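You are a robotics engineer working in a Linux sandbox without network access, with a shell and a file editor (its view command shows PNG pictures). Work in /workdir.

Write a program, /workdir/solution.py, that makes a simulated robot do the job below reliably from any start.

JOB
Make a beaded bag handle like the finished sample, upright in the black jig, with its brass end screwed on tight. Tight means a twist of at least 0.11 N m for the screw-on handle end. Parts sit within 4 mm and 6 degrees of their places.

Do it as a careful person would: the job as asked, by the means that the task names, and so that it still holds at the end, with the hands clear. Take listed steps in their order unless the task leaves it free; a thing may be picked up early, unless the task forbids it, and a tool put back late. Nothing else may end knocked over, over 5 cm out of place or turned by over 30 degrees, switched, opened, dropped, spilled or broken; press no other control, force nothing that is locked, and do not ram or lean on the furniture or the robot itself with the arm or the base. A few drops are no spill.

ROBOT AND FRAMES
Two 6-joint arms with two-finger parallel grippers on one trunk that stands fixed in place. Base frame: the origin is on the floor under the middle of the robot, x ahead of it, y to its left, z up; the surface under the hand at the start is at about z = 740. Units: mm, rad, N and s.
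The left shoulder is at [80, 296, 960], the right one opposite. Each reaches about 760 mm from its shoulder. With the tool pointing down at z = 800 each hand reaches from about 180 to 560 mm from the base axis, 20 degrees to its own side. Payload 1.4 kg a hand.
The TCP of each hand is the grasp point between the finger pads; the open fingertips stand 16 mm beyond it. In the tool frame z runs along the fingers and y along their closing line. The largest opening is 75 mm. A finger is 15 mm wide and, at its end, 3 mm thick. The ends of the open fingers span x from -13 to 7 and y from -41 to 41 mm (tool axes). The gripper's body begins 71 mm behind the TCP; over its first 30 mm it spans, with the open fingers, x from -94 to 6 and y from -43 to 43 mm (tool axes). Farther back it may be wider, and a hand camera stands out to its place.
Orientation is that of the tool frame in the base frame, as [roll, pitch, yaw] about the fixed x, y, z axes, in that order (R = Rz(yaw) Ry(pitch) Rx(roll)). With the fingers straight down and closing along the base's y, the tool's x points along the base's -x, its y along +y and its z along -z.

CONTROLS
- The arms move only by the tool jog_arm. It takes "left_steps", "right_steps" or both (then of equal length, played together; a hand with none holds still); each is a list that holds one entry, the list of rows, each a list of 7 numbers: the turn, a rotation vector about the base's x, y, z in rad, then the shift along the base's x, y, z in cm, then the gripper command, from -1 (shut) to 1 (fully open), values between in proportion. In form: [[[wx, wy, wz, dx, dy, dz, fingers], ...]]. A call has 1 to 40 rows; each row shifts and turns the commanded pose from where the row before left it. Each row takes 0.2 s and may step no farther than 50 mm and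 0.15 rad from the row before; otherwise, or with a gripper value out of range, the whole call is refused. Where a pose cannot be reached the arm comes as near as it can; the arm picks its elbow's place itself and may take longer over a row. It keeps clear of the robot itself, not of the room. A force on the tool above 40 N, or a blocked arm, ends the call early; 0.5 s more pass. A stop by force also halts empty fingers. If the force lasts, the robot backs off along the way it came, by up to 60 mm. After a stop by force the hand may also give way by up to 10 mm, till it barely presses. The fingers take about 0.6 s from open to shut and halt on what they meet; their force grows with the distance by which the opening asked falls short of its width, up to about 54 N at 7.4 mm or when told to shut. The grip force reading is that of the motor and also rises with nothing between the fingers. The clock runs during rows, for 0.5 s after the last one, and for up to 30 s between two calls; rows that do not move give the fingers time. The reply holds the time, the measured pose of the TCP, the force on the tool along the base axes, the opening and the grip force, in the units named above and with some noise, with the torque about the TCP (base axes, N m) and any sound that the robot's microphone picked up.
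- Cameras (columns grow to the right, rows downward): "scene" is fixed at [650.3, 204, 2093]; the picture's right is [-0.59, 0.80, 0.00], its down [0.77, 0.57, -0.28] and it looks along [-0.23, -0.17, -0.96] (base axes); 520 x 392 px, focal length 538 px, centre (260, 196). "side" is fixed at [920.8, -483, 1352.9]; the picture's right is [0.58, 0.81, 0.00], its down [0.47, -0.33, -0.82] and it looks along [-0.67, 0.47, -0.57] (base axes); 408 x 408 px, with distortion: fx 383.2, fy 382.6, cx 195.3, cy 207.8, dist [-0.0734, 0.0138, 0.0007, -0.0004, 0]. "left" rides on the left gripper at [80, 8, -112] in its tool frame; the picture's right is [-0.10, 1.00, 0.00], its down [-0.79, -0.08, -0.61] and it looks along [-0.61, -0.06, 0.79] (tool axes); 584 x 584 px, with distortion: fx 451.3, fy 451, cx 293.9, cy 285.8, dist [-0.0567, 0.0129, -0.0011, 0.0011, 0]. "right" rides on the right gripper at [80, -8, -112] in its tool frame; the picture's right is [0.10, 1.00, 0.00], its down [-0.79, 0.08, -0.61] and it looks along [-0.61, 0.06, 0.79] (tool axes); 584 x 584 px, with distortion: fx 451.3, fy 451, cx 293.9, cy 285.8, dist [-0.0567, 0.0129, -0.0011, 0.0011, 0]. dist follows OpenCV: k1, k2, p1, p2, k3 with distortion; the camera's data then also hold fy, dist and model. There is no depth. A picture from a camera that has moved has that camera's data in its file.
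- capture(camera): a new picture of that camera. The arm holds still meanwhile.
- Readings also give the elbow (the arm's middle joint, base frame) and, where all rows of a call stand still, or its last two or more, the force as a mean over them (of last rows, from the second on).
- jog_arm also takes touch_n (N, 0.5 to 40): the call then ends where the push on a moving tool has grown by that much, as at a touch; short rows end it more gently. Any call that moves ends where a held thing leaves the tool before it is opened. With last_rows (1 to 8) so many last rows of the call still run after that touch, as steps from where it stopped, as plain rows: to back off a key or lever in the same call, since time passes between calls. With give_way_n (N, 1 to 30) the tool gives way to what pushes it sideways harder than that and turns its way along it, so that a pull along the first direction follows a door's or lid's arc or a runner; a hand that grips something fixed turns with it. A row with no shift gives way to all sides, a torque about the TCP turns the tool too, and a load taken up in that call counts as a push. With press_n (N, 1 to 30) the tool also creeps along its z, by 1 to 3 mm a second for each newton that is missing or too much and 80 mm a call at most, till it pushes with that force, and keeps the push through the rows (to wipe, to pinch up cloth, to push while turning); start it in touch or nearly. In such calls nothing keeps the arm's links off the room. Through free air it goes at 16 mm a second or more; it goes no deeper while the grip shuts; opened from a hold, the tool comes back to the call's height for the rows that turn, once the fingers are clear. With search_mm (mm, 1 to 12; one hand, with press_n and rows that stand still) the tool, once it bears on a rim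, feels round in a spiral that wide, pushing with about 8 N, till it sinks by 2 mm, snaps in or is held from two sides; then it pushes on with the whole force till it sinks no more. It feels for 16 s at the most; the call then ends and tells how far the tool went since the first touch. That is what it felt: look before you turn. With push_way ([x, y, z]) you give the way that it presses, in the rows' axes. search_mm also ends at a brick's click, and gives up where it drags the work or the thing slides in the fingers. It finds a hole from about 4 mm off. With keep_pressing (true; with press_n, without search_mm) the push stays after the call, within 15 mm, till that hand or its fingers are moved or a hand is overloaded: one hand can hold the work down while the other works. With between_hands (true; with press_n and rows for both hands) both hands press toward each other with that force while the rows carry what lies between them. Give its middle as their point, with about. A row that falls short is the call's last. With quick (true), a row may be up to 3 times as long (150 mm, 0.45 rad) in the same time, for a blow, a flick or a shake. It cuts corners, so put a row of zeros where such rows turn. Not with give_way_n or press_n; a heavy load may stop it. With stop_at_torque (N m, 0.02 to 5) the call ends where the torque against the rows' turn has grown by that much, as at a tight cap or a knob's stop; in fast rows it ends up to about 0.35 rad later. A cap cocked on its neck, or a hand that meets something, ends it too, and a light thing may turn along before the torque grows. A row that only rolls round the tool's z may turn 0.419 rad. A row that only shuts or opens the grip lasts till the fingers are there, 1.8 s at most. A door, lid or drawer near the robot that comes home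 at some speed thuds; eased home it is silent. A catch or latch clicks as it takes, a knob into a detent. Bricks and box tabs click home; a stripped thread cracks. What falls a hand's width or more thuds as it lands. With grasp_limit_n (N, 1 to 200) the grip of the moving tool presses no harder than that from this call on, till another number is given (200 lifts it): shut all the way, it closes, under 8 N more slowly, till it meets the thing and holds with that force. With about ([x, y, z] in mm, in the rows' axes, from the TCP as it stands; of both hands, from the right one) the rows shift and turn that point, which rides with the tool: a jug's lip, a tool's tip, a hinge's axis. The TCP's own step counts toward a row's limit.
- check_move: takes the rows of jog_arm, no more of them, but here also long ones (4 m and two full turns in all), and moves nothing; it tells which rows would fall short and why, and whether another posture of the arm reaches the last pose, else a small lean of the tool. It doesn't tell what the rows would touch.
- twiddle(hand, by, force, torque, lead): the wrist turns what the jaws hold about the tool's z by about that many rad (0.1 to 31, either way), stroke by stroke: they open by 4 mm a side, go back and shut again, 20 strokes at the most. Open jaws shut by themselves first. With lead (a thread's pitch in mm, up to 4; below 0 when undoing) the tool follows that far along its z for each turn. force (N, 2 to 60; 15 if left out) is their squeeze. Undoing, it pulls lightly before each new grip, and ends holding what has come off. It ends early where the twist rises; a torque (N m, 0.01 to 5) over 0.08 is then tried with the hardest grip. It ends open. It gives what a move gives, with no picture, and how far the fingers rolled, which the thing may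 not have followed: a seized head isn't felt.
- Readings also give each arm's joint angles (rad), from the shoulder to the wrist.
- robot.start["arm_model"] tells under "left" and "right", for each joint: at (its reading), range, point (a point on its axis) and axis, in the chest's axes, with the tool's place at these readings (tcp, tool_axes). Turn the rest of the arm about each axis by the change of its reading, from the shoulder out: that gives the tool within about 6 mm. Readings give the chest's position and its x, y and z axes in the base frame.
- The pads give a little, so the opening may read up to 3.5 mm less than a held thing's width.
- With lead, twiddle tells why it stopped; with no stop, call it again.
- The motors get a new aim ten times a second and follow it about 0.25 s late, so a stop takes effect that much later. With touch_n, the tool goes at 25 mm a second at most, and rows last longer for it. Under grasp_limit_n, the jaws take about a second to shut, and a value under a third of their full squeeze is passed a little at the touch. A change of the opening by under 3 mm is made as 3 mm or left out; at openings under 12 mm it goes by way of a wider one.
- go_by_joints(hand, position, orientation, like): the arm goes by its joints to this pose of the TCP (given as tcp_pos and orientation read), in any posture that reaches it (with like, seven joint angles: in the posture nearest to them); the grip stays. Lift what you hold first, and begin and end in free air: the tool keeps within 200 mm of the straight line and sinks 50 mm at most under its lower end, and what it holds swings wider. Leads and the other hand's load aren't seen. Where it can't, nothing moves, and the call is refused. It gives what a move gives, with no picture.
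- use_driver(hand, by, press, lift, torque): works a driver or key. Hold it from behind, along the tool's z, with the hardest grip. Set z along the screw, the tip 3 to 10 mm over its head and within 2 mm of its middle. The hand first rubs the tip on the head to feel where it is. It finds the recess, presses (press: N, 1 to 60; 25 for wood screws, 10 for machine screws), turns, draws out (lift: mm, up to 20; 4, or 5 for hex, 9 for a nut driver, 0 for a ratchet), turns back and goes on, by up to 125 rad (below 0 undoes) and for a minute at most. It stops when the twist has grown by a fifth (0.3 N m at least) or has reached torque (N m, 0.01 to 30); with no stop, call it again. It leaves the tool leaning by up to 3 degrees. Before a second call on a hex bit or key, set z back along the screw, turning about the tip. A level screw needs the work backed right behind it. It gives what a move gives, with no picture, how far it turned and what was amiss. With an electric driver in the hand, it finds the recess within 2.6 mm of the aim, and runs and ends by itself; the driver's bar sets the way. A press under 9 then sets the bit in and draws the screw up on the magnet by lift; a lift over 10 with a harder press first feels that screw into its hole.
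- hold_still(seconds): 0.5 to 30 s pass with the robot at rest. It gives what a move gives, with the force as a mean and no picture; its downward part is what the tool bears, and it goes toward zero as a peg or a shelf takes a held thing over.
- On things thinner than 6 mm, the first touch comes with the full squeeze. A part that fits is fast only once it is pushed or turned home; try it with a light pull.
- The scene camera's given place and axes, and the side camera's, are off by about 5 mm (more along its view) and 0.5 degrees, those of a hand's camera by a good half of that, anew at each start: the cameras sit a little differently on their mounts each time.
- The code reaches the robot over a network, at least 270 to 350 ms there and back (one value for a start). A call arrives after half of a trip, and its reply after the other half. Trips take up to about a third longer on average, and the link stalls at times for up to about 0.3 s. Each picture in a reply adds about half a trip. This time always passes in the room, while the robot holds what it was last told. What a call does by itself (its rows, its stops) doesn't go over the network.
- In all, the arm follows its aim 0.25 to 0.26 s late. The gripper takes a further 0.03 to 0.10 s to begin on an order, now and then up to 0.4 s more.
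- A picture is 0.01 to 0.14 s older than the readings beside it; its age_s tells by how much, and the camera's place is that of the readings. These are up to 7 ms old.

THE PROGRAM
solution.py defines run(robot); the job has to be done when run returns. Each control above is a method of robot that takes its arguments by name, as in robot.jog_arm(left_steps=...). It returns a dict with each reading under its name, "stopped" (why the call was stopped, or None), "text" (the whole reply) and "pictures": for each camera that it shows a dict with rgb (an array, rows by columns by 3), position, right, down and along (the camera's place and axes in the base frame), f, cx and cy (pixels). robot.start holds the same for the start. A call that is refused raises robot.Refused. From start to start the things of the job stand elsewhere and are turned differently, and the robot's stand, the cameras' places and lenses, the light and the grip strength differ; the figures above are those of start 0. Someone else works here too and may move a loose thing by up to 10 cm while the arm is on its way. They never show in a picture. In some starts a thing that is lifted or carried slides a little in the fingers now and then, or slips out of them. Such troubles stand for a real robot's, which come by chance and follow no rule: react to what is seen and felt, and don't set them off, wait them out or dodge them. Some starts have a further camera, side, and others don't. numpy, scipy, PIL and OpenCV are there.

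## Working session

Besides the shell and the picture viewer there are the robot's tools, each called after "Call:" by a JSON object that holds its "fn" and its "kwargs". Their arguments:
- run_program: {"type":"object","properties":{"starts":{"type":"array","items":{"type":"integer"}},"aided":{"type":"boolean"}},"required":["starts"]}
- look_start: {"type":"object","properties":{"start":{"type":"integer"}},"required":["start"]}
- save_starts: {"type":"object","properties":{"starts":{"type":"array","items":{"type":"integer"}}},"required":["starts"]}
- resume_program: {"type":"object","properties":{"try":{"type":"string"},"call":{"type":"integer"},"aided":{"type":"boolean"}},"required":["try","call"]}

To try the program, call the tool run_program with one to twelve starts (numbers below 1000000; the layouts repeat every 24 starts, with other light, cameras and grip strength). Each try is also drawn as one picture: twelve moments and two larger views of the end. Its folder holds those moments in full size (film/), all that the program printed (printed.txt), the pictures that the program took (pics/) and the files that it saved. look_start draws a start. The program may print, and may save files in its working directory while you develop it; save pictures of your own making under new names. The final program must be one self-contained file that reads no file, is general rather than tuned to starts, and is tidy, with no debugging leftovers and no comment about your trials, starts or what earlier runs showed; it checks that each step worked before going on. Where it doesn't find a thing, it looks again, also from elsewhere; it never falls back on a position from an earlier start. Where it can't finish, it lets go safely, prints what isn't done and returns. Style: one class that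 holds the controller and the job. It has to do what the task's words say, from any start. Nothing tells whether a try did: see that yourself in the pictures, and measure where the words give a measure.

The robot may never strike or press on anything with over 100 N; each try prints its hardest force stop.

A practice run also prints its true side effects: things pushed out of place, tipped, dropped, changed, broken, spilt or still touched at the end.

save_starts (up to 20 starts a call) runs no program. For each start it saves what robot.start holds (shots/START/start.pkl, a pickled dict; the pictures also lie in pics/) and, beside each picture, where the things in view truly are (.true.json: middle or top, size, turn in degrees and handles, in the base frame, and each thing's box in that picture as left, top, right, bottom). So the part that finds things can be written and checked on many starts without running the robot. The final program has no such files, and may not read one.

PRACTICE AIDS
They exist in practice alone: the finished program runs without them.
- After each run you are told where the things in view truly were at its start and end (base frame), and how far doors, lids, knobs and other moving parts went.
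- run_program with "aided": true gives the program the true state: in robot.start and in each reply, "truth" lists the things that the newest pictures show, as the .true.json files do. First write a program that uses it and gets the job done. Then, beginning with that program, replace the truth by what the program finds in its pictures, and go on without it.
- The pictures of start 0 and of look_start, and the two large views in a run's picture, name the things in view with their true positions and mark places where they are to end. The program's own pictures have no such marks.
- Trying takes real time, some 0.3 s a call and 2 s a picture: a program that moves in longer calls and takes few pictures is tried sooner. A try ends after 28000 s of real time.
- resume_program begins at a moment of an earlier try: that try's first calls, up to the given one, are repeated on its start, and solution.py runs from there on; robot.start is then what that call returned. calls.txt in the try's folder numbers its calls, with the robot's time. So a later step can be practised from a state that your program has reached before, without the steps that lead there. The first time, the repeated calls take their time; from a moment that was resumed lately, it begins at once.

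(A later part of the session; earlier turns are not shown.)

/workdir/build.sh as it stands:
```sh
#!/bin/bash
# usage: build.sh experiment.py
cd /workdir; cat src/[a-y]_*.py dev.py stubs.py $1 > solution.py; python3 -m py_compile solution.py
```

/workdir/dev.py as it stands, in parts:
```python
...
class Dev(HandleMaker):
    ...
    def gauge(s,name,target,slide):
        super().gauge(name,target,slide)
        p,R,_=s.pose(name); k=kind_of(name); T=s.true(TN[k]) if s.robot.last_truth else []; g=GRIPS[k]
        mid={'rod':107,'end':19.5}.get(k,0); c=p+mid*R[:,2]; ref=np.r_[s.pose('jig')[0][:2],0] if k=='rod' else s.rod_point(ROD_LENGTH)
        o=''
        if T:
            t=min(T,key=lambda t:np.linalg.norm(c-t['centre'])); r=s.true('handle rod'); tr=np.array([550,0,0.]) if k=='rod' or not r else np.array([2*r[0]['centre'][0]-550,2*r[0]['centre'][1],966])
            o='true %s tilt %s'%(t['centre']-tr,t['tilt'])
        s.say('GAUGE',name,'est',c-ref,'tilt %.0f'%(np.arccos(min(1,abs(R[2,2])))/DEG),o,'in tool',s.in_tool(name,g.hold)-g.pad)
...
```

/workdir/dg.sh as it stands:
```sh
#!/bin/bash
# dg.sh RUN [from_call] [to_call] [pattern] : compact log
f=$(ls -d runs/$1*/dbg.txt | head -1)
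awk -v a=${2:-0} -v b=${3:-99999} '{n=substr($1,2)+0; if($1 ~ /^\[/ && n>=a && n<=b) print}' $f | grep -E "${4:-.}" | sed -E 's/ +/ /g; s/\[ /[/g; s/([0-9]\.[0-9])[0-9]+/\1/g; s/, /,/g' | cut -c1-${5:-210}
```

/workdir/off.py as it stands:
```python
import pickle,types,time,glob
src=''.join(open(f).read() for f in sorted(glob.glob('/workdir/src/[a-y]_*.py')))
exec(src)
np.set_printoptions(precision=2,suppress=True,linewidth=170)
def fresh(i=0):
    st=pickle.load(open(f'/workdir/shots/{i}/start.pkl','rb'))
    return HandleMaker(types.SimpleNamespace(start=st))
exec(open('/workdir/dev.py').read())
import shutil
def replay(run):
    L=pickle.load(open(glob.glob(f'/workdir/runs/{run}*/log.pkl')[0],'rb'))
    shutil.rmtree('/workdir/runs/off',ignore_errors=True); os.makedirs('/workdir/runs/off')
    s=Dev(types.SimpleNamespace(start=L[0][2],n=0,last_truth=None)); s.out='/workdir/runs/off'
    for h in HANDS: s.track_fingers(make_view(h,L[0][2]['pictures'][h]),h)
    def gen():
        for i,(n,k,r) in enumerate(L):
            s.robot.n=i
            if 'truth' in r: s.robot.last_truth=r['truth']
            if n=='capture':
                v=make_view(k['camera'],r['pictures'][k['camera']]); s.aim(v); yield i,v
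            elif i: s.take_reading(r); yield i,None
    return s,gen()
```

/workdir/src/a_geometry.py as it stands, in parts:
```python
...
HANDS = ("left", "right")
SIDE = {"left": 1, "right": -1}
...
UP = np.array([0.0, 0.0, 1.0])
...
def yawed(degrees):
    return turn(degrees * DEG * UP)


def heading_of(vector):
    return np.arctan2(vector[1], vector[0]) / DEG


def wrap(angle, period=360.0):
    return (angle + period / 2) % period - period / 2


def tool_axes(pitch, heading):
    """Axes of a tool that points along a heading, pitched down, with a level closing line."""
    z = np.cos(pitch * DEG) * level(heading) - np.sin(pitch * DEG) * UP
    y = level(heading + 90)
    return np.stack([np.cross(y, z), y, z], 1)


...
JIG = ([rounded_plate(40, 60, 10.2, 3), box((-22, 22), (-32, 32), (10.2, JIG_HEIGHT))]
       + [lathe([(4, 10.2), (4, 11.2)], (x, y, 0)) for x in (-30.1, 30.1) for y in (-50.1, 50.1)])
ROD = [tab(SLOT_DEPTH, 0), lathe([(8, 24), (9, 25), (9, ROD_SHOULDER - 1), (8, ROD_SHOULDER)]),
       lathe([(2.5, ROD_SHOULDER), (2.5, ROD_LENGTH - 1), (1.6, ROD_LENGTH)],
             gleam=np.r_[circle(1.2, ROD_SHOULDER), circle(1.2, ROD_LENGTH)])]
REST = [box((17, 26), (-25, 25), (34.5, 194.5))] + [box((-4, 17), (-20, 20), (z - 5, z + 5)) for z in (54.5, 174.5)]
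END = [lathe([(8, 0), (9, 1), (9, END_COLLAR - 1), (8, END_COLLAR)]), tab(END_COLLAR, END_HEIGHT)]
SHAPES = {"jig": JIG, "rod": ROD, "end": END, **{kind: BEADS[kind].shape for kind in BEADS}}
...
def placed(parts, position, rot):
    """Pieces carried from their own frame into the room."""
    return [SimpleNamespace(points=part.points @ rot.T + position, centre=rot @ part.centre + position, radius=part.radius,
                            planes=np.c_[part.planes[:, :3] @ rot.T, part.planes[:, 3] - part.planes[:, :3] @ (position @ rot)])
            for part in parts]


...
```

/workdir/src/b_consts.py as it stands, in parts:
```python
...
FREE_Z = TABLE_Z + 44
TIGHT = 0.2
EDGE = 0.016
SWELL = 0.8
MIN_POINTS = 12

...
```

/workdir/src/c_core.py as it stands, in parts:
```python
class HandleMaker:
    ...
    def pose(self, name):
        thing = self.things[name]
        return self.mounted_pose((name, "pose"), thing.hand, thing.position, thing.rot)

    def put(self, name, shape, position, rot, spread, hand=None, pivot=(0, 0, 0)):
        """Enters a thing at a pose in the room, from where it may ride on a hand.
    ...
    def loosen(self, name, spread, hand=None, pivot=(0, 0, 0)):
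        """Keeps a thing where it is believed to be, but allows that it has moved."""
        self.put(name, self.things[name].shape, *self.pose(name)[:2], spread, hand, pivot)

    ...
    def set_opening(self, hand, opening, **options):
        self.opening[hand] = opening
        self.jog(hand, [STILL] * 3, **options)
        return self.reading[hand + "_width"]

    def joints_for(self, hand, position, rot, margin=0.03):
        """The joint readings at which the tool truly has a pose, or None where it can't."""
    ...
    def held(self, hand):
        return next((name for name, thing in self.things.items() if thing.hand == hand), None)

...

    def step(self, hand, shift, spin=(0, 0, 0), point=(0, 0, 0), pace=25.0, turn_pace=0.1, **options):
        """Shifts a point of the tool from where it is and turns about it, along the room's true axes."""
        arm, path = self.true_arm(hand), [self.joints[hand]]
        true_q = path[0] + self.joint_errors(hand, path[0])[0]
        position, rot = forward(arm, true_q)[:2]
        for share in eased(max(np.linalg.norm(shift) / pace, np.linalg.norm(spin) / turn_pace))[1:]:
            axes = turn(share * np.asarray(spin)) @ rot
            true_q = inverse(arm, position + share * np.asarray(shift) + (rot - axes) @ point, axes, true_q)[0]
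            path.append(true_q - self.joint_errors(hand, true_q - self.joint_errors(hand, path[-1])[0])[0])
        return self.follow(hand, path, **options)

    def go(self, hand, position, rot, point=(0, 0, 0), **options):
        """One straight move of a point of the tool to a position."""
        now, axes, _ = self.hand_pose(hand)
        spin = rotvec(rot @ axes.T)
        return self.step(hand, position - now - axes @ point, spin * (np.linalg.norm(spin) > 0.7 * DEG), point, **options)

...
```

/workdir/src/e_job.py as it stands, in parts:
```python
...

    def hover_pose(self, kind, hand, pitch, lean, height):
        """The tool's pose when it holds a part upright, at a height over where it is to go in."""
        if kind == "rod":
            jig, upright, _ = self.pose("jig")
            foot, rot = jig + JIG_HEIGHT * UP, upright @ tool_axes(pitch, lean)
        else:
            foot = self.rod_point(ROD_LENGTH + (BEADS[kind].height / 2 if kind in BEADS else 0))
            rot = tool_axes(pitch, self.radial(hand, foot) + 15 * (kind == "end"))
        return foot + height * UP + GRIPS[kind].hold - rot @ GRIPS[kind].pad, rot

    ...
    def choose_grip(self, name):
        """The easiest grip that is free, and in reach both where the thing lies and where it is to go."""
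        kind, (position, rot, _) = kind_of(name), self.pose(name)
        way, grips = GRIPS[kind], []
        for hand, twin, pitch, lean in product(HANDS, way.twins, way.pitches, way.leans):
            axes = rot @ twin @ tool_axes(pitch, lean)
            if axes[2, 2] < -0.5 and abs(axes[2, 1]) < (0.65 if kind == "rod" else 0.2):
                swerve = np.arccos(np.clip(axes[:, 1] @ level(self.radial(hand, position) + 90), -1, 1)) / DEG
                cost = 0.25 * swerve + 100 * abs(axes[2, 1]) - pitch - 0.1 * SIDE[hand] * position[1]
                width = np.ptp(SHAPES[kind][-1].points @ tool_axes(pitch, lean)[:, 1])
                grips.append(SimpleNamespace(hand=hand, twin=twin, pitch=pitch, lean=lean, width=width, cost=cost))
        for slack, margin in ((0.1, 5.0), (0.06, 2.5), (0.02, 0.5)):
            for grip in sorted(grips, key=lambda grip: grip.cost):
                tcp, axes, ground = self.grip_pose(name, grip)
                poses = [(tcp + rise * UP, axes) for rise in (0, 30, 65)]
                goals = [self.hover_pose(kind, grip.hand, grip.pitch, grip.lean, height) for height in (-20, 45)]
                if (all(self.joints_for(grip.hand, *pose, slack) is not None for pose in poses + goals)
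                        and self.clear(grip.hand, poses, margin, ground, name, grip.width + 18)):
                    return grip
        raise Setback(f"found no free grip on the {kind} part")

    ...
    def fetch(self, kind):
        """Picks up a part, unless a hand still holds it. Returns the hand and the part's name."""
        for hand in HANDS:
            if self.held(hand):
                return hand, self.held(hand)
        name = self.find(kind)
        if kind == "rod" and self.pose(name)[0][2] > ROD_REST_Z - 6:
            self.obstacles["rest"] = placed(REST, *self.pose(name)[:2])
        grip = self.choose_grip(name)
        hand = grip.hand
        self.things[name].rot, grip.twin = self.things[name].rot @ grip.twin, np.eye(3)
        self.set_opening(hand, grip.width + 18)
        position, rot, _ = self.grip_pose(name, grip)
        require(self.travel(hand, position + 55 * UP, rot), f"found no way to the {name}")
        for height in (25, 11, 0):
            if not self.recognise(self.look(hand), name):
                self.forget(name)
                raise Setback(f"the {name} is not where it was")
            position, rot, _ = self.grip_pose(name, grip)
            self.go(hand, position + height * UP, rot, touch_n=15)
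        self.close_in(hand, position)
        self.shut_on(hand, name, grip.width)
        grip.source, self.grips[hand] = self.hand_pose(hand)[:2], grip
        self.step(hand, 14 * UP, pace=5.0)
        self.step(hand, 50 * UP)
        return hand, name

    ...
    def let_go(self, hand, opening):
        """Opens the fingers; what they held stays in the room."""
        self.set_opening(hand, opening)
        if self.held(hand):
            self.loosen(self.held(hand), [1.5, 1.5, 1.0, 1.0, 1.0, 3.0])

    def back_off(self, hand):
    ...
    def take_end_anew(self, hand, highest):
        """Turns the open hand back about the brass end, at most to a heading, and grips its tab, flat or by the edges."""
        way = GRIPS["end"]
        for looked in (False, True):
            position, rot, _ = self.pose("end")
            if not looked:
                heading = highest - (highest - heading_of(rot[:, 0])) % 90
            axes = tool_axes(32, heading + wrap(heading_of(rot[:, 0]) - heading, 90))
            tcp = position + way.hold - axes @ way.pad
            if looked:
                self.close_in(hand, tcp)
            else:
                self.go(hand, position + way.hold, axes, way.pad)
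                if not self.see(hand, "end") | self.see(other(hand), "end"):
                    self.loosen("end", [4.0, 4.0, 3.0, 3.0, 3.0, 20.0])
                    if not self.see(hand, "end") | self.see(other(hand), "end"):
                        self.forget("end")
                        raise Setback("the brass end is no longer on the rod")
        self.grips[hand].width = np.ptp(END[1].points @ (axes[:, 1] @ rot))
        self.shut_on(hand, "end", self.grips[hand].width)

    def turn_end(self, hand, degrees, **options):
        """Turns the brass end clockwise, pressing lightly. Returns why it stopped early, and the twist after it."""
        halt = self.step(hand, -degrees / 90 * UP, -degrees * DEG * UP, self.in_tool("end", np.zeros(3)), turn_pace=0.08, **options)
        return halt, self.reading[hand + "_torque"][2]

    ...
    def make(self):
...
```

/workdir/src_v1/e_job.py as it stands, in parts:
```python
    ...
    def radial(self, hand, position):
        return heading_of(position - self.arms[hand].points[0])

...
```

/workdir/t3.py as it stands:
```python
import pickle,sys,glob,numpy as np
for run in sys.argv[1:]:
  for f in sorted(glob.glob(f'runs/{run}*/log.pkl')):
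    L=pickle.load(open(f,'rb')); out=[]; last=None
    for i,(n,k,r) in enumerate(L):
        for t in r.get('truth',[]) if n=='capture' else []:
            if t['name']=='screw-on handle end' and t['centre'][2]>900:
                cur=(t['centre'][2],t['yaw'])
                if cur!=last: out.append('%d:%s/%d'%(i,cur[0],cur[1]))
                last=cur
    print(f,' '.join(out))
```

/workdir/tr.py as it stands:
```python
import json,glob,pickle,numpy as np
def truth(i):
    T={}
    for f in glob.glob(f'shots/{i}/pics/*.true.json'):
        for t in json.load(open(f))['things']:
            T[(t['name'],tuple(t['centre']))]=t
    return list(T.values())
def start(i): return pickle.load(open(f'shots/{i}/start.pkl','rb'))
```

View /workdir/v/a.png

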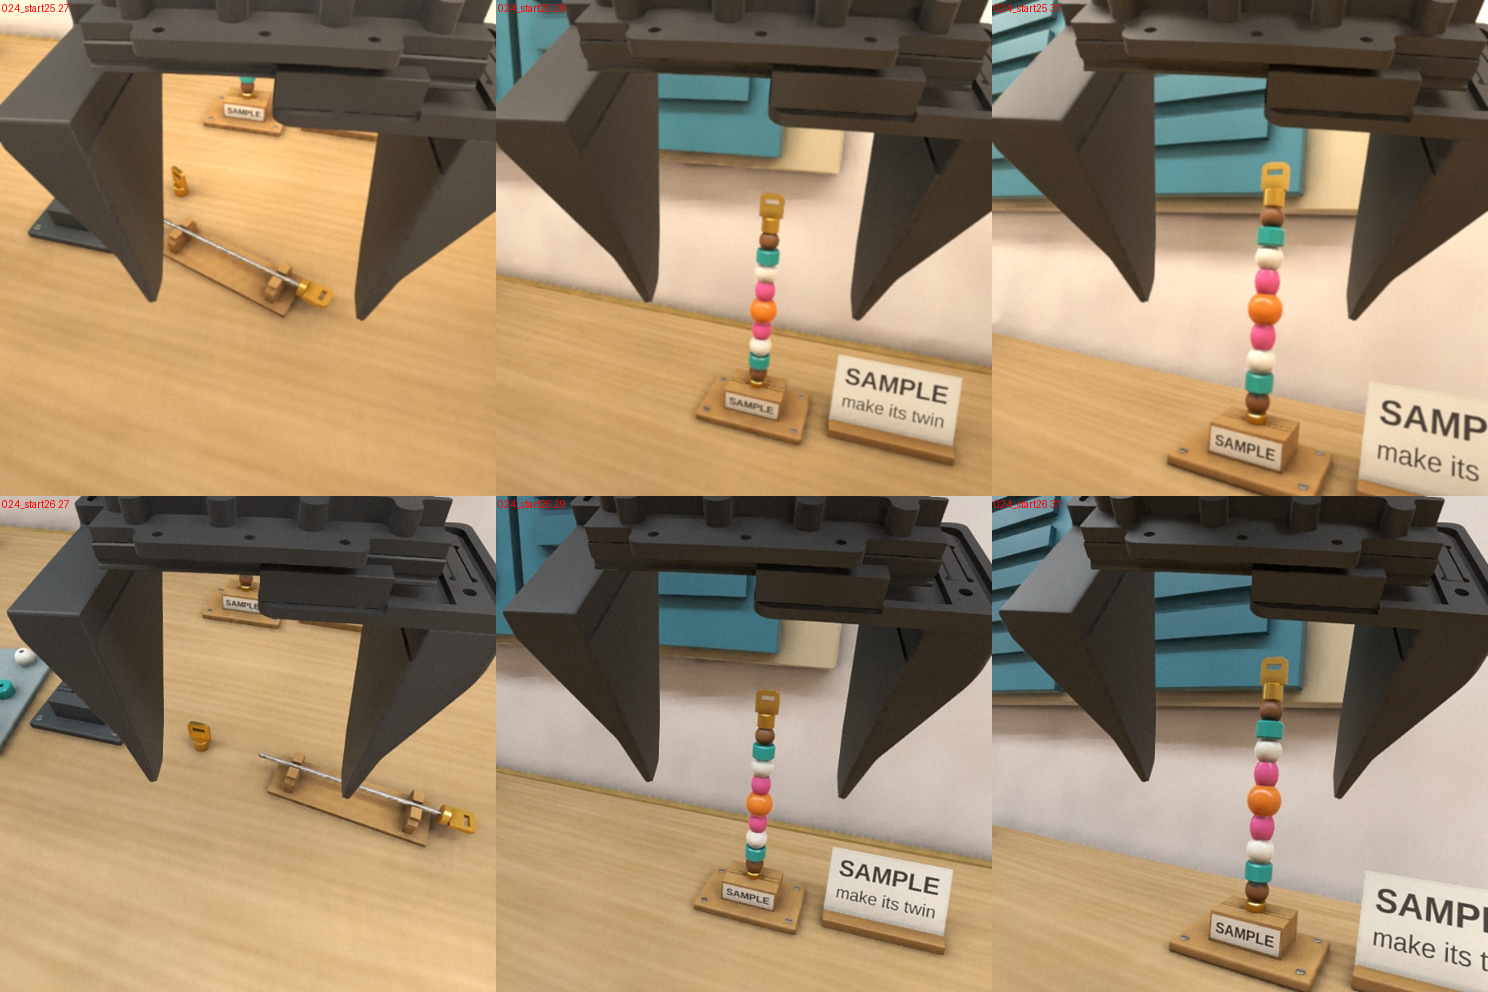

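```bash
cd /workdir; ls -la --time-style=full-iso runs/024_start25 runs/024_start26 | head -30; du -sh runs; df -h /workdir | tail -1; python3 t3.py 018 019 020 021 | cut -c1-600
```

```text
runs/024_start25:
total 259644
drwxr-xr-x  5 agent agent      4096 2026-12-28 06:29:28.563223838 +0000 .
drwxr-xr-x 34 agent agent      4096 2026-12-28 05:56:18.999139922 +0000 ..
-rw-r--r--  1 agent agent     11772 1970-01-01 00:00:00.000000000 +0000 calls.txt
-rw-r--r--  1 agent agent    476580 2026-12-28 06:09:33.792658551 +0000 ck_beads.pkl
-rw-r--r--  1 agent agent    430706 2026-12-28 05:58:27.232793341 +0000 ck_rod.pkl
drwxr-xr-x  2 agent agent     32768 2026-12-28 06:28:18.347220876 +0000 dbg
-rw-r--r--  1 agent agent    131228 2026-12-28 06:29:10.727223086 +0000 dbg.txt
drwxr-xr-x  2 agent agent      4096 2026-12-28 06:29:28.499223835 +0000 film
-rw-r--r--  1 agent agent   1304434 1970-01-01 00:00:00.000000000 +0000 film.png
-rw-r--r--  1 agent agent 263355890 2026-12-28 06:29:10.987223097 +0000 log.pkl
drwxr-xr-x  2 agent agent     20480 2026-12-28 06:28:18.203434902 +0000 pics
-rw-r--r--  1 agent agent        20 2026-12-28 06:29:10.727223086 +0000 printed.txt
-rw-r--r--  1 agent agent     66265 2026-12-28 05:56:19.004748115 +0000 solution.py

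runs/024_start26:
total 267236
drwxr-xr-x  5 agent agent      4096 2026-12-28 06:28:59.163222598 +0000 .
drwxr-xr-x 34 agent agent      4096 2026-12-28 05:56:18.999139922 +0000 ..
-rw-r--r--  1 agent agent     12111 1970-01-01 00:00:00.000000000 +0000 calls.txt
-rw-r--r--  1 agent agent    476576 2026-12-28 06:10:19.047175353 +0000 ck_beads.pkl
-rw-r--r--  1 agent agent    430684 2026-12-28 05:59:20.279147568 +0000 ck_rod.pkl
drwxr-xr-x  2 agent agent     28672 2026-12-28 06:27:51.035219724 +0000 dbg
-rw-r--r--  1 agent agent    135376 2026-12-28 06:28:39.167221755 +0000 dbg.txt
drwxr-xr-x  2 agent agent      4096 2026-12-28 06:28:58.943222589 +0000 film
-rw-r--r--  1 agent agent   1241191 1970-01-01 00:00:00.000000000 +0000 film.png
-rw-r--r--  1 agent agent 271191936 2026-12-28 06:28:39.551221771 +0000 log.pkl
drwxr-xr-x  2 agent agent     20480 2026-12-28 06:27:50.891219718 +0000 pics
-rw-r--r--  1 agent agent        20 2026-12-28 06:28:39.167221755 +0000 printed.txt
3.2G	runs
/dev/vda        252G  4.8G   77G   6% /
runs/018_start9/log.pkl 
runs/019_start9/log.pkl 2:979.0/-104 13:979.0/166 24:979.0/77 39:979.0/-14 50:978.0/-104 58:978.0/166 66:978.0/76 74:978.0/-13 85:978.0/-103 93:977.0/167 104:977.0/77 115:977.0/-13 123:977.0/-102 134:977.0/169 148:977.0/79 156:976.0/-10 167:976.0/-99 178:976.0/172 189:976.0/83 197:976.0/-7 207:975.0/-97
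runs/020_start9/log.pkl 2:975.0/-97 13:975.0/-113 16:975.0/-128 19:975.0/-143 22:975.0/-158 25:975.0/-173 28:975.0/172 41:975.0/157 44:975.0/142 47:975.0/127 50:975.0/112 53:975.0/97 56:975.0/83 69:975.0/67 72:975.0/52 75:975.0/37 78:975.0/22 81:975.0/7 84:975.0/-8 94:975.0/-22 97:975.0/-36 100:975.0/-51 103:975.0/-64 106:975.0/-74
runs/021_start9/log.pkl 2:975.0/-78 4:975.0/-83 6:975.0/-87 8:975.0/-93 10:975.0/-98
```

```bash
cd /workdir && python3 t3.py 017 | cut -c1-600; grep -E 'jog' runs/020_start9/dbg.txt | tail -6 | cut -c1-220;  grep -E 'jog' runs/021_start9/dbg.txt | cut -c1-220 | head -8; ./dg.sh 024_start25 435 452 'jog|track'; sed -n 436,452p runs/024_start25/calls.txt | cut -c1-100
```

```text
runs/017_start9/log.pkl 24:1007.0/-14 29:1002.0/-14 30:1003.0/-14 32:990.0/-15 35:991.0/-15 44:980.0/-15 47:979.0/-44 50:979.0/-74 53:979.0/-104
[91] jog right n=3 [0. 0. 0.] -> [549.37 -10.81 986.45] pitch 32.2 head 83.1 F [-3.0, -0.2, -0.5] T [0.0, 0.01, 0.04] w 23.0 35.1 {'grasp_limit_n': 40} 
[92] jog right n=10 [-3.99  1.5   7.56] -> [546.59 -10.72 987.41] pitch 32.0 head 68.7 F [1.4, 1.0, 1.0] T [-0.02, 0.08, 0.12] w 23.0 35.3 {'stop_at_torque': 0.25} 
[95] jog right n=10 [-1.96  1.15  0.72] -> [544.15  -9.39 987.38] pitch 31.9 head 54.0 F [2.0, -0.2, 0.4] T [-0.03, 0.09, 0.16] w 23.0 34.9 {'stop_at_torque': 0.25} 
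[98] jog right n=10 [-1.32  1.82 -0.38] -> [543.12  -6.97 987.38] pitch 32.1 head 39.4 F [0.6, -0.3, -1.3] T [0.03, -0.05, 0.3] w 23.0 34.7 {'stop_at_torque': 0.25} 
[101] jog right n=10 [-0.16  2.58 -6.68] -> [542.17  -4.2  987.05] pitch 32.1 head 24.9 F [-0.4, -1.6, -0.6] T [-0.02, -0.01, 0.37] w 23.0 34.8 {'stop_at_torque': 0.25} 
[104] jog right n=10 [-0.39  2.27 -1.96] -> [542.37  -0.57 987.74] pitch 32.5 head 13.0 F [2.0, 0.8, 1.6] T [-0.05, 0.1, 0.05] w 23.2 35.5 {'stop_at_torque': 0.25} stopped in row 8 (right hand): the torque grew by the am
[1] jog right n=7 [-0.12  0.89 -1.01] -> [541.3    2.16 986.74] pitch 32.7 head 8.8 F [-0.4, -1.7, 0.7] T [-0.04, -0.01, 0.44] w 23.2 35.8  
[3] jog right n=7 [-0.07  0.86 -1.12] -> [541.48   3.16 986.92] pitch 32.7 head 2.7 F [-1.2, -2.1, -0.1] T [-0.06, -0.04, 0.4] w 23.2 35.4  
[5] jog right n=7 [-0.02  0.81 -1.29] -> [541.96   4.15 987.09] pitch 32.8 head -3.2 F [-1.3, -2.7, 0.1] T [-0.01, -0.11, 0.5] w 23.2 35.8  
[7] jog right n=7 [-0.    0.75 -1.43] -> [542.13   4.42 987.35] pitch 32.7 head -8.9 F [0.8, -0.4, 0.8] T [-0.09, 0.04, 0.48] w 23.2 35.6  
[9] jog right n=7 [-0.01  0.68 -1.54] -> [541.58   5.49 987.6 ] pitch 32.9 head -15.2 F [0.0, -2.3, -0.2] T [-0.03, -0.01, 0.51] w 23.2 36.6  
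[435] track right end 0.7 (0.7 n=79) px [-0.0 0.1] pos [549.1 -0.9 960.1] d [0.1 0.1 -0.0] z [-0.3 -0.3] yaw -43.2
[435] track right rod 0.0 (0.6 n=3) px [0. 0.] pos [550.4 0.8 751.4] d [0. 0. 0.] z [-0.2 -0.3] yaw 0.2
[436] track left right fingers 0.5 (-1.0 n=99) px [0.2 0.6] pos [545.2 -5.0 991.7] d [-0.0 0.1 0.5 ] z [27.5 28.7] yaw -133.2
[436] track left end 0.9 (0.9 n=66) px [-0.2 -0.6] pos [548.4 -0.1 960.3] d [-0.6 0.6 -0.3 ] z [-0.3 -0.4] yaw -43.0
[436] track left rod 0.0 (0.3 n=16) px [0. 0.] pos [550.4 0.7 751.4] d [0. 0. 0.] z [-0.3 -0.3] yaw 0.2
[437] jog right n=17 [-3.6 1.6 -20.1] -> [541.9 0.6 990.1] pitch 45.8 head -12.4 F [-0.3,0.1,1.7] T [0.0,0.0,0.0] w 3.1 49.8 {'stop_at_torque': 0.2} 
[438] jog right n=3 [0. 0. 0.] -> [540.4 -0.9 976.4] pitch 47.0 head -12.5 F [0.2,0.2,0.3] T [0.0,-0.0,-0.0] w 43.7 0.0 
[439] jog right n=20 [1.5 -10.2 2.4] -> [543.3 -9.5 977.4] pitch 32.2 head 78.1 F [-2.6,-0.4,-0.6] T [0.0,0.0,-0.0] w 43.7 0.0 
[440] track right end 0.0 (0.1 n=182) px [0. 0.] pos [545.2 -3.0 945.2] d [0. 0. 0.] z [0.9 1.8] yaw -102.2
[441] track left end 0.0 (0.3 n=82) px [0. 0.] pos [545.2 -3.0 945.2] d [0. 0. 0.] z [0.9 1.8] yaw -102.2
[442] track right end 0.8 (0.8 n=204) px [-14.0 47.3] pos [548.6 -0.8 957.4] d [3.3 2.2 12.1] z [0.4 1.6] yaw -102.3
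[443] track left end 0.8 (0.8 n=112) px [0.3 2.7] pos [548.7 -0.7 959.4] d [0.1 0.0 2. ] z [0.0 0.7] yaw -101.6
[444] jog right n=2 [2.9 3.6 12.4] -> [546.8 -8.3 988.6] pitch 32.0 head 78.1 F [-1.9,-0.3,-0.6] T [0.0,-0.0,0.0] w 43.7 0.1 {'touch_n': 12} 
[445] jog right n=2 [0.3 0.1 2.3] -> [547.3 -8.0 992.0] pitch 32.0 head 78.1 F [-2.0,-0.7,-0.1] T [0.0,-0.0,0.0] w 43.7 0.1 {'touch_n': 12} 
[446] jog right n=3 [0. 0. 0.] -> [547.9 -7.8 989.1 ] pitch 32.1 head 78.2 F [0.2,0.5,0.4] T [0.0,-0.0,0.0] w 23.1 38.6 {'grasp_limit_n': 40} 
[447] jog right n=24 [-3.7 6.5 -2.4] -> [542.3 0.2 989.2] pitch 32.4 head -13.0 F [-0.9,-1.0,-0.8] T [0.0,-0.0,0.0] w 23.1 37.9 {'stop_at_torque': 0.2} 
[448] jog right n=3 [0. 0. 0.] -> [542.6 0.7 987.6 ] pitch 32.0 head -12.7 F [0.2,0.7,0.1] T [-0.0,0.0,0.0] w 44.0 0.0 
[449] jog right n=20 [4.1 -8.8 3.5] -> [546.4 -7.6 992.1] pitch 31.9 head 77.2 F [2.4,0.9,1.0] T [-0.0,0.0,-0.0] w 44.0 0.0 
[450] track right end 0.7 (0.8 n=128) px [1.5 6.2] pos [549.2 -0.1 958.6] d [-0.5 0.1 0.7] z [0.1 0.2] yaw 166.9
[451] track left end 0.7 (0.7 n=99) px [0.1 0.9] pos [549.3 -0.2 958.9] d [0.0 -0.0 0.3] z [0.0 0.0] yaw 166.9
[452] jog right n=3 [0. 0. 0.] -> [547.4 -8.3 989.3] pitch 31.8 head 77.3 F [-0.3,-0.1,-0.1] T [0.0,-0.0,-0.0] w 3.2 41.6 {'grasp_limit_n': 40} 
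436 763.8 s capture
437 768.8 s jog_arm
438 770.5 s jog_arm
439 775.4 s jog_arm
440 775.7 s capture
441 776.7 s capture
442 777.6 s capture
443 778.3 s capture
444 780.2 s jog_arm
445 781.5 s jog_arm
446 783.5 s jog_arm
447 789.2 s jog_arm
448 790.9 s jog_arm
449 795.8 s jog_arm
450 796.1 s capture
451 796.8 s capture
452 799.5 s jog_arm
```

```bash
cd /workdir && ./dg.sh 024_start25 408 438 'jog|GAUGE'; ./dg.sh 024_start26 440 464 'jog|GAUGE'
```

```text
[408] jog left n=3 [0. 0. 0.] -> [329.4 299.7 1000.4] pitch 69.9 head -0.5 F [1.4,-0.2,0.6] T [-0.0,-0.0,0.0] w 75.0 0.0 
[409] jog left n=13 [92.5 -139.4 12.0] -> [418.9 169.5 1009.4] pitch 52.3 head -53.5 F [-1.0,0.7,0.1] T [0.0,0.0,0.0] w 75.0 0.0 
[410] jog right n=23 [-71.3 92.6 196.2] -> [546.9 -2.9 1035.8] pitch 46.3 head 46.2 F [-0.3,0.0,-0.9] T [-0.0,-0.0,0.0] w 3.1 50.0 
[412] GAUGE end est [2.3 2.6 57.8] tilt 0 true [3. 2. 57.] tilt 0 in tool [-1.0 0.0 -2.4]
[413] jog right n=2 [-2.2 -4.1 -11.1] -> [544.4 -3.8 1017.1] pitch 46.1 head 46.8 F [2.6,1.5,0.4] T [0.0,0.0,-0.0] w 3.1 50.2 
[415] GAUGE end est [-1.0 0.1 39.6] tilt 0 true [0. 0. 39.] tilt 0 in tool [-1.0 0.0 -2.4]
[416] jog right n=2 [1.1 0.0 -13.1] -> [544.0 -4.6 1006.2 ] pitch 46.1 head 46.8 F [0.2,0.9,-0.3] T [0.0,0.0,-0.0] w 3.1 49.8 
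[418] GAUGE end est [-1.4 -0.2 29.2 ] tilt 0 true [-1. -1. 29.] tilt 0 in tool [-1.0 0.0 -2.4]
[419] jog right n=2 [1.7 0.3 -7.0] -> [547.2 -3.2 1004.4] pitch 46.4 head 46.8 F [1.4,1.1,0.6] T [-0.0,0.0,-0.0] w 3.1 50.2 
[421] GAUGE end est [1.5 1.2 27.7] tilt 0 true [2. 1. 27.] tilt 0 in tool [-1.1 0.0 -2.3]
[422] jog right n=2 [-1.7 -1.2 7.0] -> [546.2 -5.2 1004.2] pitch 46.4 head 46.7 F [2.3,0.7,-0.1] T [0.0,0.0,0.0] w 3.1 50.2 
[424] GAUGE end est [0.3 -0.7 26.7] tilt 0 true [1. -1. 26.] tilt 1 in tool [-1.1 0.1 -2.2 ]
[425] jog right n=2 [-0.3 2.4 2.4] -> [546.5 -6. 1006.9] pitch 46.0 head 46.3 F [1.0,0.3,-0.6] T [-0.0,0.0,-0.0] w 3.1 50.2 
[427] GAUGE end est [1.1 -1.1 29.9] tilt 0 true [2. -2. 29.] tilt 0 in tool [-1.1 0.1 -2.2]
[428] jog right n=2 [-1.8 0.7 -5.4] -> [545.8 -5.0 1006.1] pitch 45.9 head 46.5 F [2.3,1.0,0.1] T [-0.0,0.0,0.0] w 3.1 50.4 
[430] GAUGE end est [0.7 -0.8 28.8] tilt 0 true [1. -1. 28.] tilt 0 in tool [-1.0 0.0 -2.4]
[431] jog right n=2 [-0.6 0.7 -0.9] -> [546.6 -5.2 1004.0] pitch 46.0 head 46.4 F [0.5,0.0,-0.2] T [0.0,0.0,0.0] w 3.1 50.1 
[433] GAUGE end est [0.8 -0.6 27.3] tilt 0 true [1. -1. 27.] tilt 0 in tool [-1.0 0.0 -2.3]
[434] jog right n=8 [0.0 0.0 -14.8] -> [545.2 -5.2 991.2 ] pitch 46.0 head 46.5 F [1.4,0.8,1.0] T [-0.0,0.0,0.0] w 3.1 50.1 {'touch_n': 14} 
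[436] GAUGE end est [-0.9 0.3 14.3] tilt 1 true [0. 1. 13.] tilt 0 in tool [-1.0 0.1 -2.2]
[437] jog right n=17 [-3.6 1.6 -20.1] -> [541.9 0.6 990.1] pitch 45.8 head -12.4 F [-0.3,0.1,1.7] T [0.0,0.0,0.0] w 3.1 49.8 {'stop_at_torque': 0.2} 
[438] jog right n=3 [0. 0. 0.] -> [540.4 -0.9 976.4] pitch 47.0 head -12.5 F [0.2,0.2,0.3] T [0.0,-0.0,-0.0] w 43.7 0.0 
[440] jog left n=3 [0. 0. 0.] -> [493.5 32.8 966.6] pitch 44.7 head -31.0 F [0.7,-0.7,0.3] T [0.0,0.0,-0.0] w 75.0 0.1 
[441] jog left n=9 [-72.8 139.1 34.2] -> [417.3 165.9 1011.3] pitch 52.3 head -54.1 F [0.4,-0.4,1.0] T [0.0,-0.0,0.0] w 75.0 0.0 
[442] jog right n=24 [20.3 148.5 193.9] -> [546.3 -3.8 1035.8] pitch 46.0 head 46.3 F [-1.4,-2.0,-0.5] T [0.0,0.0,0.0] w 23.0 36.0 
[444] GAUGE end est [2.0 1.7 56.3 ] tilt 1 true [3. 3. 55.] tilt 0 in tool [-0.3 0.3 -0.3 ]
[445] jog right n=2 [-1.9 -2.3 -9.9 ] -> [545.0 -5.4 1015.2] pitch 47.5 head 46.2 F [1.5,1.3,-0.9] T [0.0,-0.0,0.0] w 23.0 36.6 
[447] GAUGE end est [-0.6 -0.5 35.5] tilt 1 true [0. 1. 35.] tilt 2 in tool [-0.4 0.3 -0.1]
[448] jog right n=2 [0.9 0.5 -9.0] -> [545.6 -4.9 1008.4] pitch 47.2 head 46.2 F [2.1,1.9,-0.2] T [0.0,0.0,0.0] w 23.0 36.1 
[450] GAUGE end est [-0.0 -0.2 29.3] tilt 0 true [1. 1. 29.] tilt 1 in tool [-0.4 0.2 -0.1]
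[451] jog right n=9 [0.1 0.0 -16.8] -> [546.6 -5.0 993.2] pitch 47.1 head 46.1 F [1.6,0.5,0.4] T [-0.0,0.0,0.0] w 23.0 35.7 {'touch_n': 14} 
[453] GAUGE end est [0.8 0.0 14.2] tilt 1 true [0. 2. 14.] tilt 1 in tool [-0.3 0.2 -0.2]
[454] jog right n=17 [-3.8 6.2 -6.9] -> [544.5 0.6 994.6] pitch 46.9 head -12.2 F [-0.3,-0.5,-0.8] T [-0.0,0.0,0.0] w 23.0 36.1 {'stop_at_torque': 0.2} 
[455] jog right n=3 [0. 0. 0.] -> [545.7 1.3 994.1] pitch 46.8 head -12.2 F [-0.7,-1.4,-0.2] T [-0.0,-0.0,0.0] w 44.2 0.1 
[456] jog right n=20 [7.0 -10.0 -4.4] -> [550.0 -5.2 994.0] pitch 31.9 head 76.8 F [-1.2,0.7,0.5] T [0.0,-0.0,-0.0] w 44.2 0.0 
[459] jog right n=2 [-3.4 -2. 4.9] -> [546.5 -7.8 991.0] pitch 32.3 head 76.7 F [1.4,1.0,0.3] T [0.0,0.0,0.0] w 44.2 0.1 {'touch_n': 12} 
[460] jog right n=3 [0. 0. 0.] -> [546.4 -8.3 992.0] pitch 31.9 head 76.9 F [-1.5,0.1,-0.7] T [0.1,-0.0,-0.0] w 3.1 52.9 {'grasp_limit_n': 40} 
[461] jog right n=24 [-9.7 11.6 -2.3] -> [540.9 0.8 991.3] pitch 32.4 head -12.6 F [-2.1,-1.6,0.6] T [-0.0,0.1,0.0] w 3.1 52.7 {'stop_at_torque': 0.2} 
[462] jog right n=3 [0. 0. 0.] -> [541.8 1.6 989.8] pitch 32.4 head -12.8 F [-1.2,-1.5,-0.5] T [-0.0,0.0,-0.0] w 44.2 0.1 
[463] jog right n=20 [10.9 -10.7 -5.9] -> [547.8 -7.5 989.4] pitch 31.6 head 77.4 F [-0.9,0.2,-1.2] T [-0.0,0.0,-0.0] w 44.2 0.1 
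```

```bash
cd /workdir && python3 - <<'E'
p='src/e_job.py'; s=open(p).read()
s=s.replace('''            rot = tool_axes(pitch, self.radial(hand, foot) + 15 * (kind == "end"))
''','''            heading = self.radial(hand, foot)
            if kind == "end":
                heading += np.clip(self.end_heading(lean) - heading, -LEEWAY, LEEWAY)
            rot = tool_axes(pitch, heading)
''')
s=s.replace('''    def hover_pose(self, kind''','''    def end_heading(self, lean):
        """The heading from which a tool sets the brass end on, so that the two tabs are parallel when it is tight."""
        return wrap(heading_of(self.pose("jig")[1][:, 0]) + SCREW_TURN + lean, 180)

    def hover_pose(self, kind''')
s=s.replace('''                width = np.ptp(SHAPES''','''                if kind == "end":
                    cost += 100 * (abs(self.end_heading(lean) - self.radial(hand, self.pose("jig")[0])) > LEEWAY)
                width = np.ptp(SHAPES''')
s=s.replace('''        self.set_opening(hand, opening)
        if self.held(hand):
            self.loosen(self.held(hand), [1.5, 1.5, 1.0, 1.0, 1.0, 3.0])
''','''        if self.held(hand):
            self.loosen(self.held(hand), [1.5, 1.5, 1.0, 1.0, 1.0, 3.0])
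        self.set_opening(hand, opening)
''')
s=s.replace("self.go(hand, position + way.hold, axes, way.pad)","self.go(hand, position + way.hold, axes, way.pad, turn_pace=0.14)")
s=s.replace("turn_pace=0.08, **options","turn_pace=0.1, **options")
open(p,'w').write(s)
p='src/b_consts.py'; s=open(p).read()
s=s.replace("TIGHT = 0.2\n","TIGHT = 0.2\nSCREW_TURN = 2208.0\nLEEWAY = 25.0\n")
open(p,'w').write(s)
E
cat > t5.py <<'E'
exec(open('off.py').read())
from tr import truth
for i in range(24):
    s=fresh(i); T={t['name']:t for t in truth(i)}
    for h in HANDS:
        s.joints[h]=s.joints_for(h,np.array([330.,300*SIDE[h],1000]),tool_axes(70,0))
    s.put('jig',JIG,[550,0,740.],np.eye(3),[1]*6); s.fixed.add('jig')
    t=T['screw-on handle end']; s.put('end',END,np.array(t['centre'])-19.5*UP,yawed(t['yaw']+90),[1]*6); e=t
    t=T['handle rod']; R=tool_axes(0,t['yaw']-90); s.put('rod',ROD,np.array(t['centre'])-107*R[:,2],R,[1]*6)
    s.obstacles['rest']=placed(REST,*s.pose('rod')[:2])
    o='%d rod %s %d'%(i,t['centre'][:2],t['yaw'])
    try: g=s.choose_grip('rod'); o+=' %s p%d l%d'%(g.hand,g.pitch,g.lean)
    except Setback as x: o+=' NONE'
    s.put('rod',ROD,[550,0,752.],np.eye(3),[1]*6); s.fixed.add('rod')
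    o+=' | end %s %d'%(e['centre'][:2],e['yaw'])
    try: g=s.choose_grip('end'); o+=' %s p%d l%d'%(g.hand,g.pitch,g.lean)
    except Setback as x: o+=' NONE'
    print(o)
E
python3 t5.py
```

```text
0 rod [501.0, -250.0] -158 right p20 l0 | end [587.0, -98.0] -88 right p46 l0
1 rod [524.0, -187.0] 163 right p20 l-5 | end [623.0, -90.0] -123 right p43 l90
2 rod [504.0, -323.0] 172 right p20 l0 | end [534.0, -148.0] -90 right p46 l0
3 rod [355.0, -190.0] 179 right p20 l0 | end [617.0, -140.0] -63 right p46 l0
4 rod [490.0, -231.0] -160 right p20 l0 | end [497.0, -87.0] -104 right p46 l0
5 rod [472.0, -183.0] -165 right p20 l0 | end [692.0, -172.0] -85 right p46 l0
6 rod [436.0, -269.0] 170 right p20 l0 | end [544.0, -252.0] -102 right p46 l0
7 rod [519.0, -248.0] 168 right p20 l0 | end [685.0, -175.0] -77 right p46 l0
8 rod [430.0, -295.0] -164 right p20 l0 | end [695.0, -169.0] -113 right p43 l0
9 rod [380.0, -251.0] -159 right p20 l0 | end [509.0, -168.0] -82 right p46 l0
10 rod [424.0, -207.0] -158 right p20 l0 | end [592.0, -193.0] -94 right p46 l0
11 rod [427.0, -277.0] 149 right p20 l0 | end [654.0, -227.0] -125 right p46 l0
12 rod [408.0, -266.0] 167 right p20 l0 | end [513.0, -121.0] -65 right p46 l0
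13 rod [479.0, -195.0] -163 right p20 l0 | end [647.0, -94.0] -65 right p46 l0
14 rod [369.0, -194.0] -153 right p20 l0 | end [553.0, -167.0] -75 right p46 l0
15 rod [467.0, -249.0] 160 right p20 l0 | end [660.0, -171.0] -80 right p46 l0
16 rod [515.0, -236.0] 176 right p20 l0 | end [684.0, -210.0] -125 right p43 l0
17 rod [370.0, -181.0] -167 right p20 l0 | end [660.0, -161.0] -108 right p46 l0
18 rod [510.0, -277.0] 180 right p20 l0 | end [562.0, -222.0] -94 right p46 l0
19 rod [413.0, -289.0] -140 right p20 l15 | end [662.0, -126.0] -122 right p43 l90
20 rod [355.0, -181.0] -174 right p20 l0 | end [484.0, -184.0] -108 right p46 l0
21 rod [480.0, -301.0] -174 right p20 l0 | end [567.0, -126.0] -79 right p46 l0
22 rod [369.0, -276.0] -162 right p20 l0 | end [530.0, -222.0] -117 right p46 l0
23 rod [597.0, -324.0] 144 right p5 l-10 | end [733.0, -99.0] -70 right p37 l0
```

```bash
cd /workdir && cat > x14.py <<'E'
class Enough(Exception): pass
def experiment(s):
    old=s.turn_end; n=[0]
    def te(*a,**k):
        n[0]+=1
        if n[0]>2: raise Enough()
        return old(*a,**k)
    s.turn_end=te; s.checkpoint=lambda name: None
    try: s.make()
    except Enough: print('ok')
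E
./build.sh x14.py
```

```text
(no output)
```

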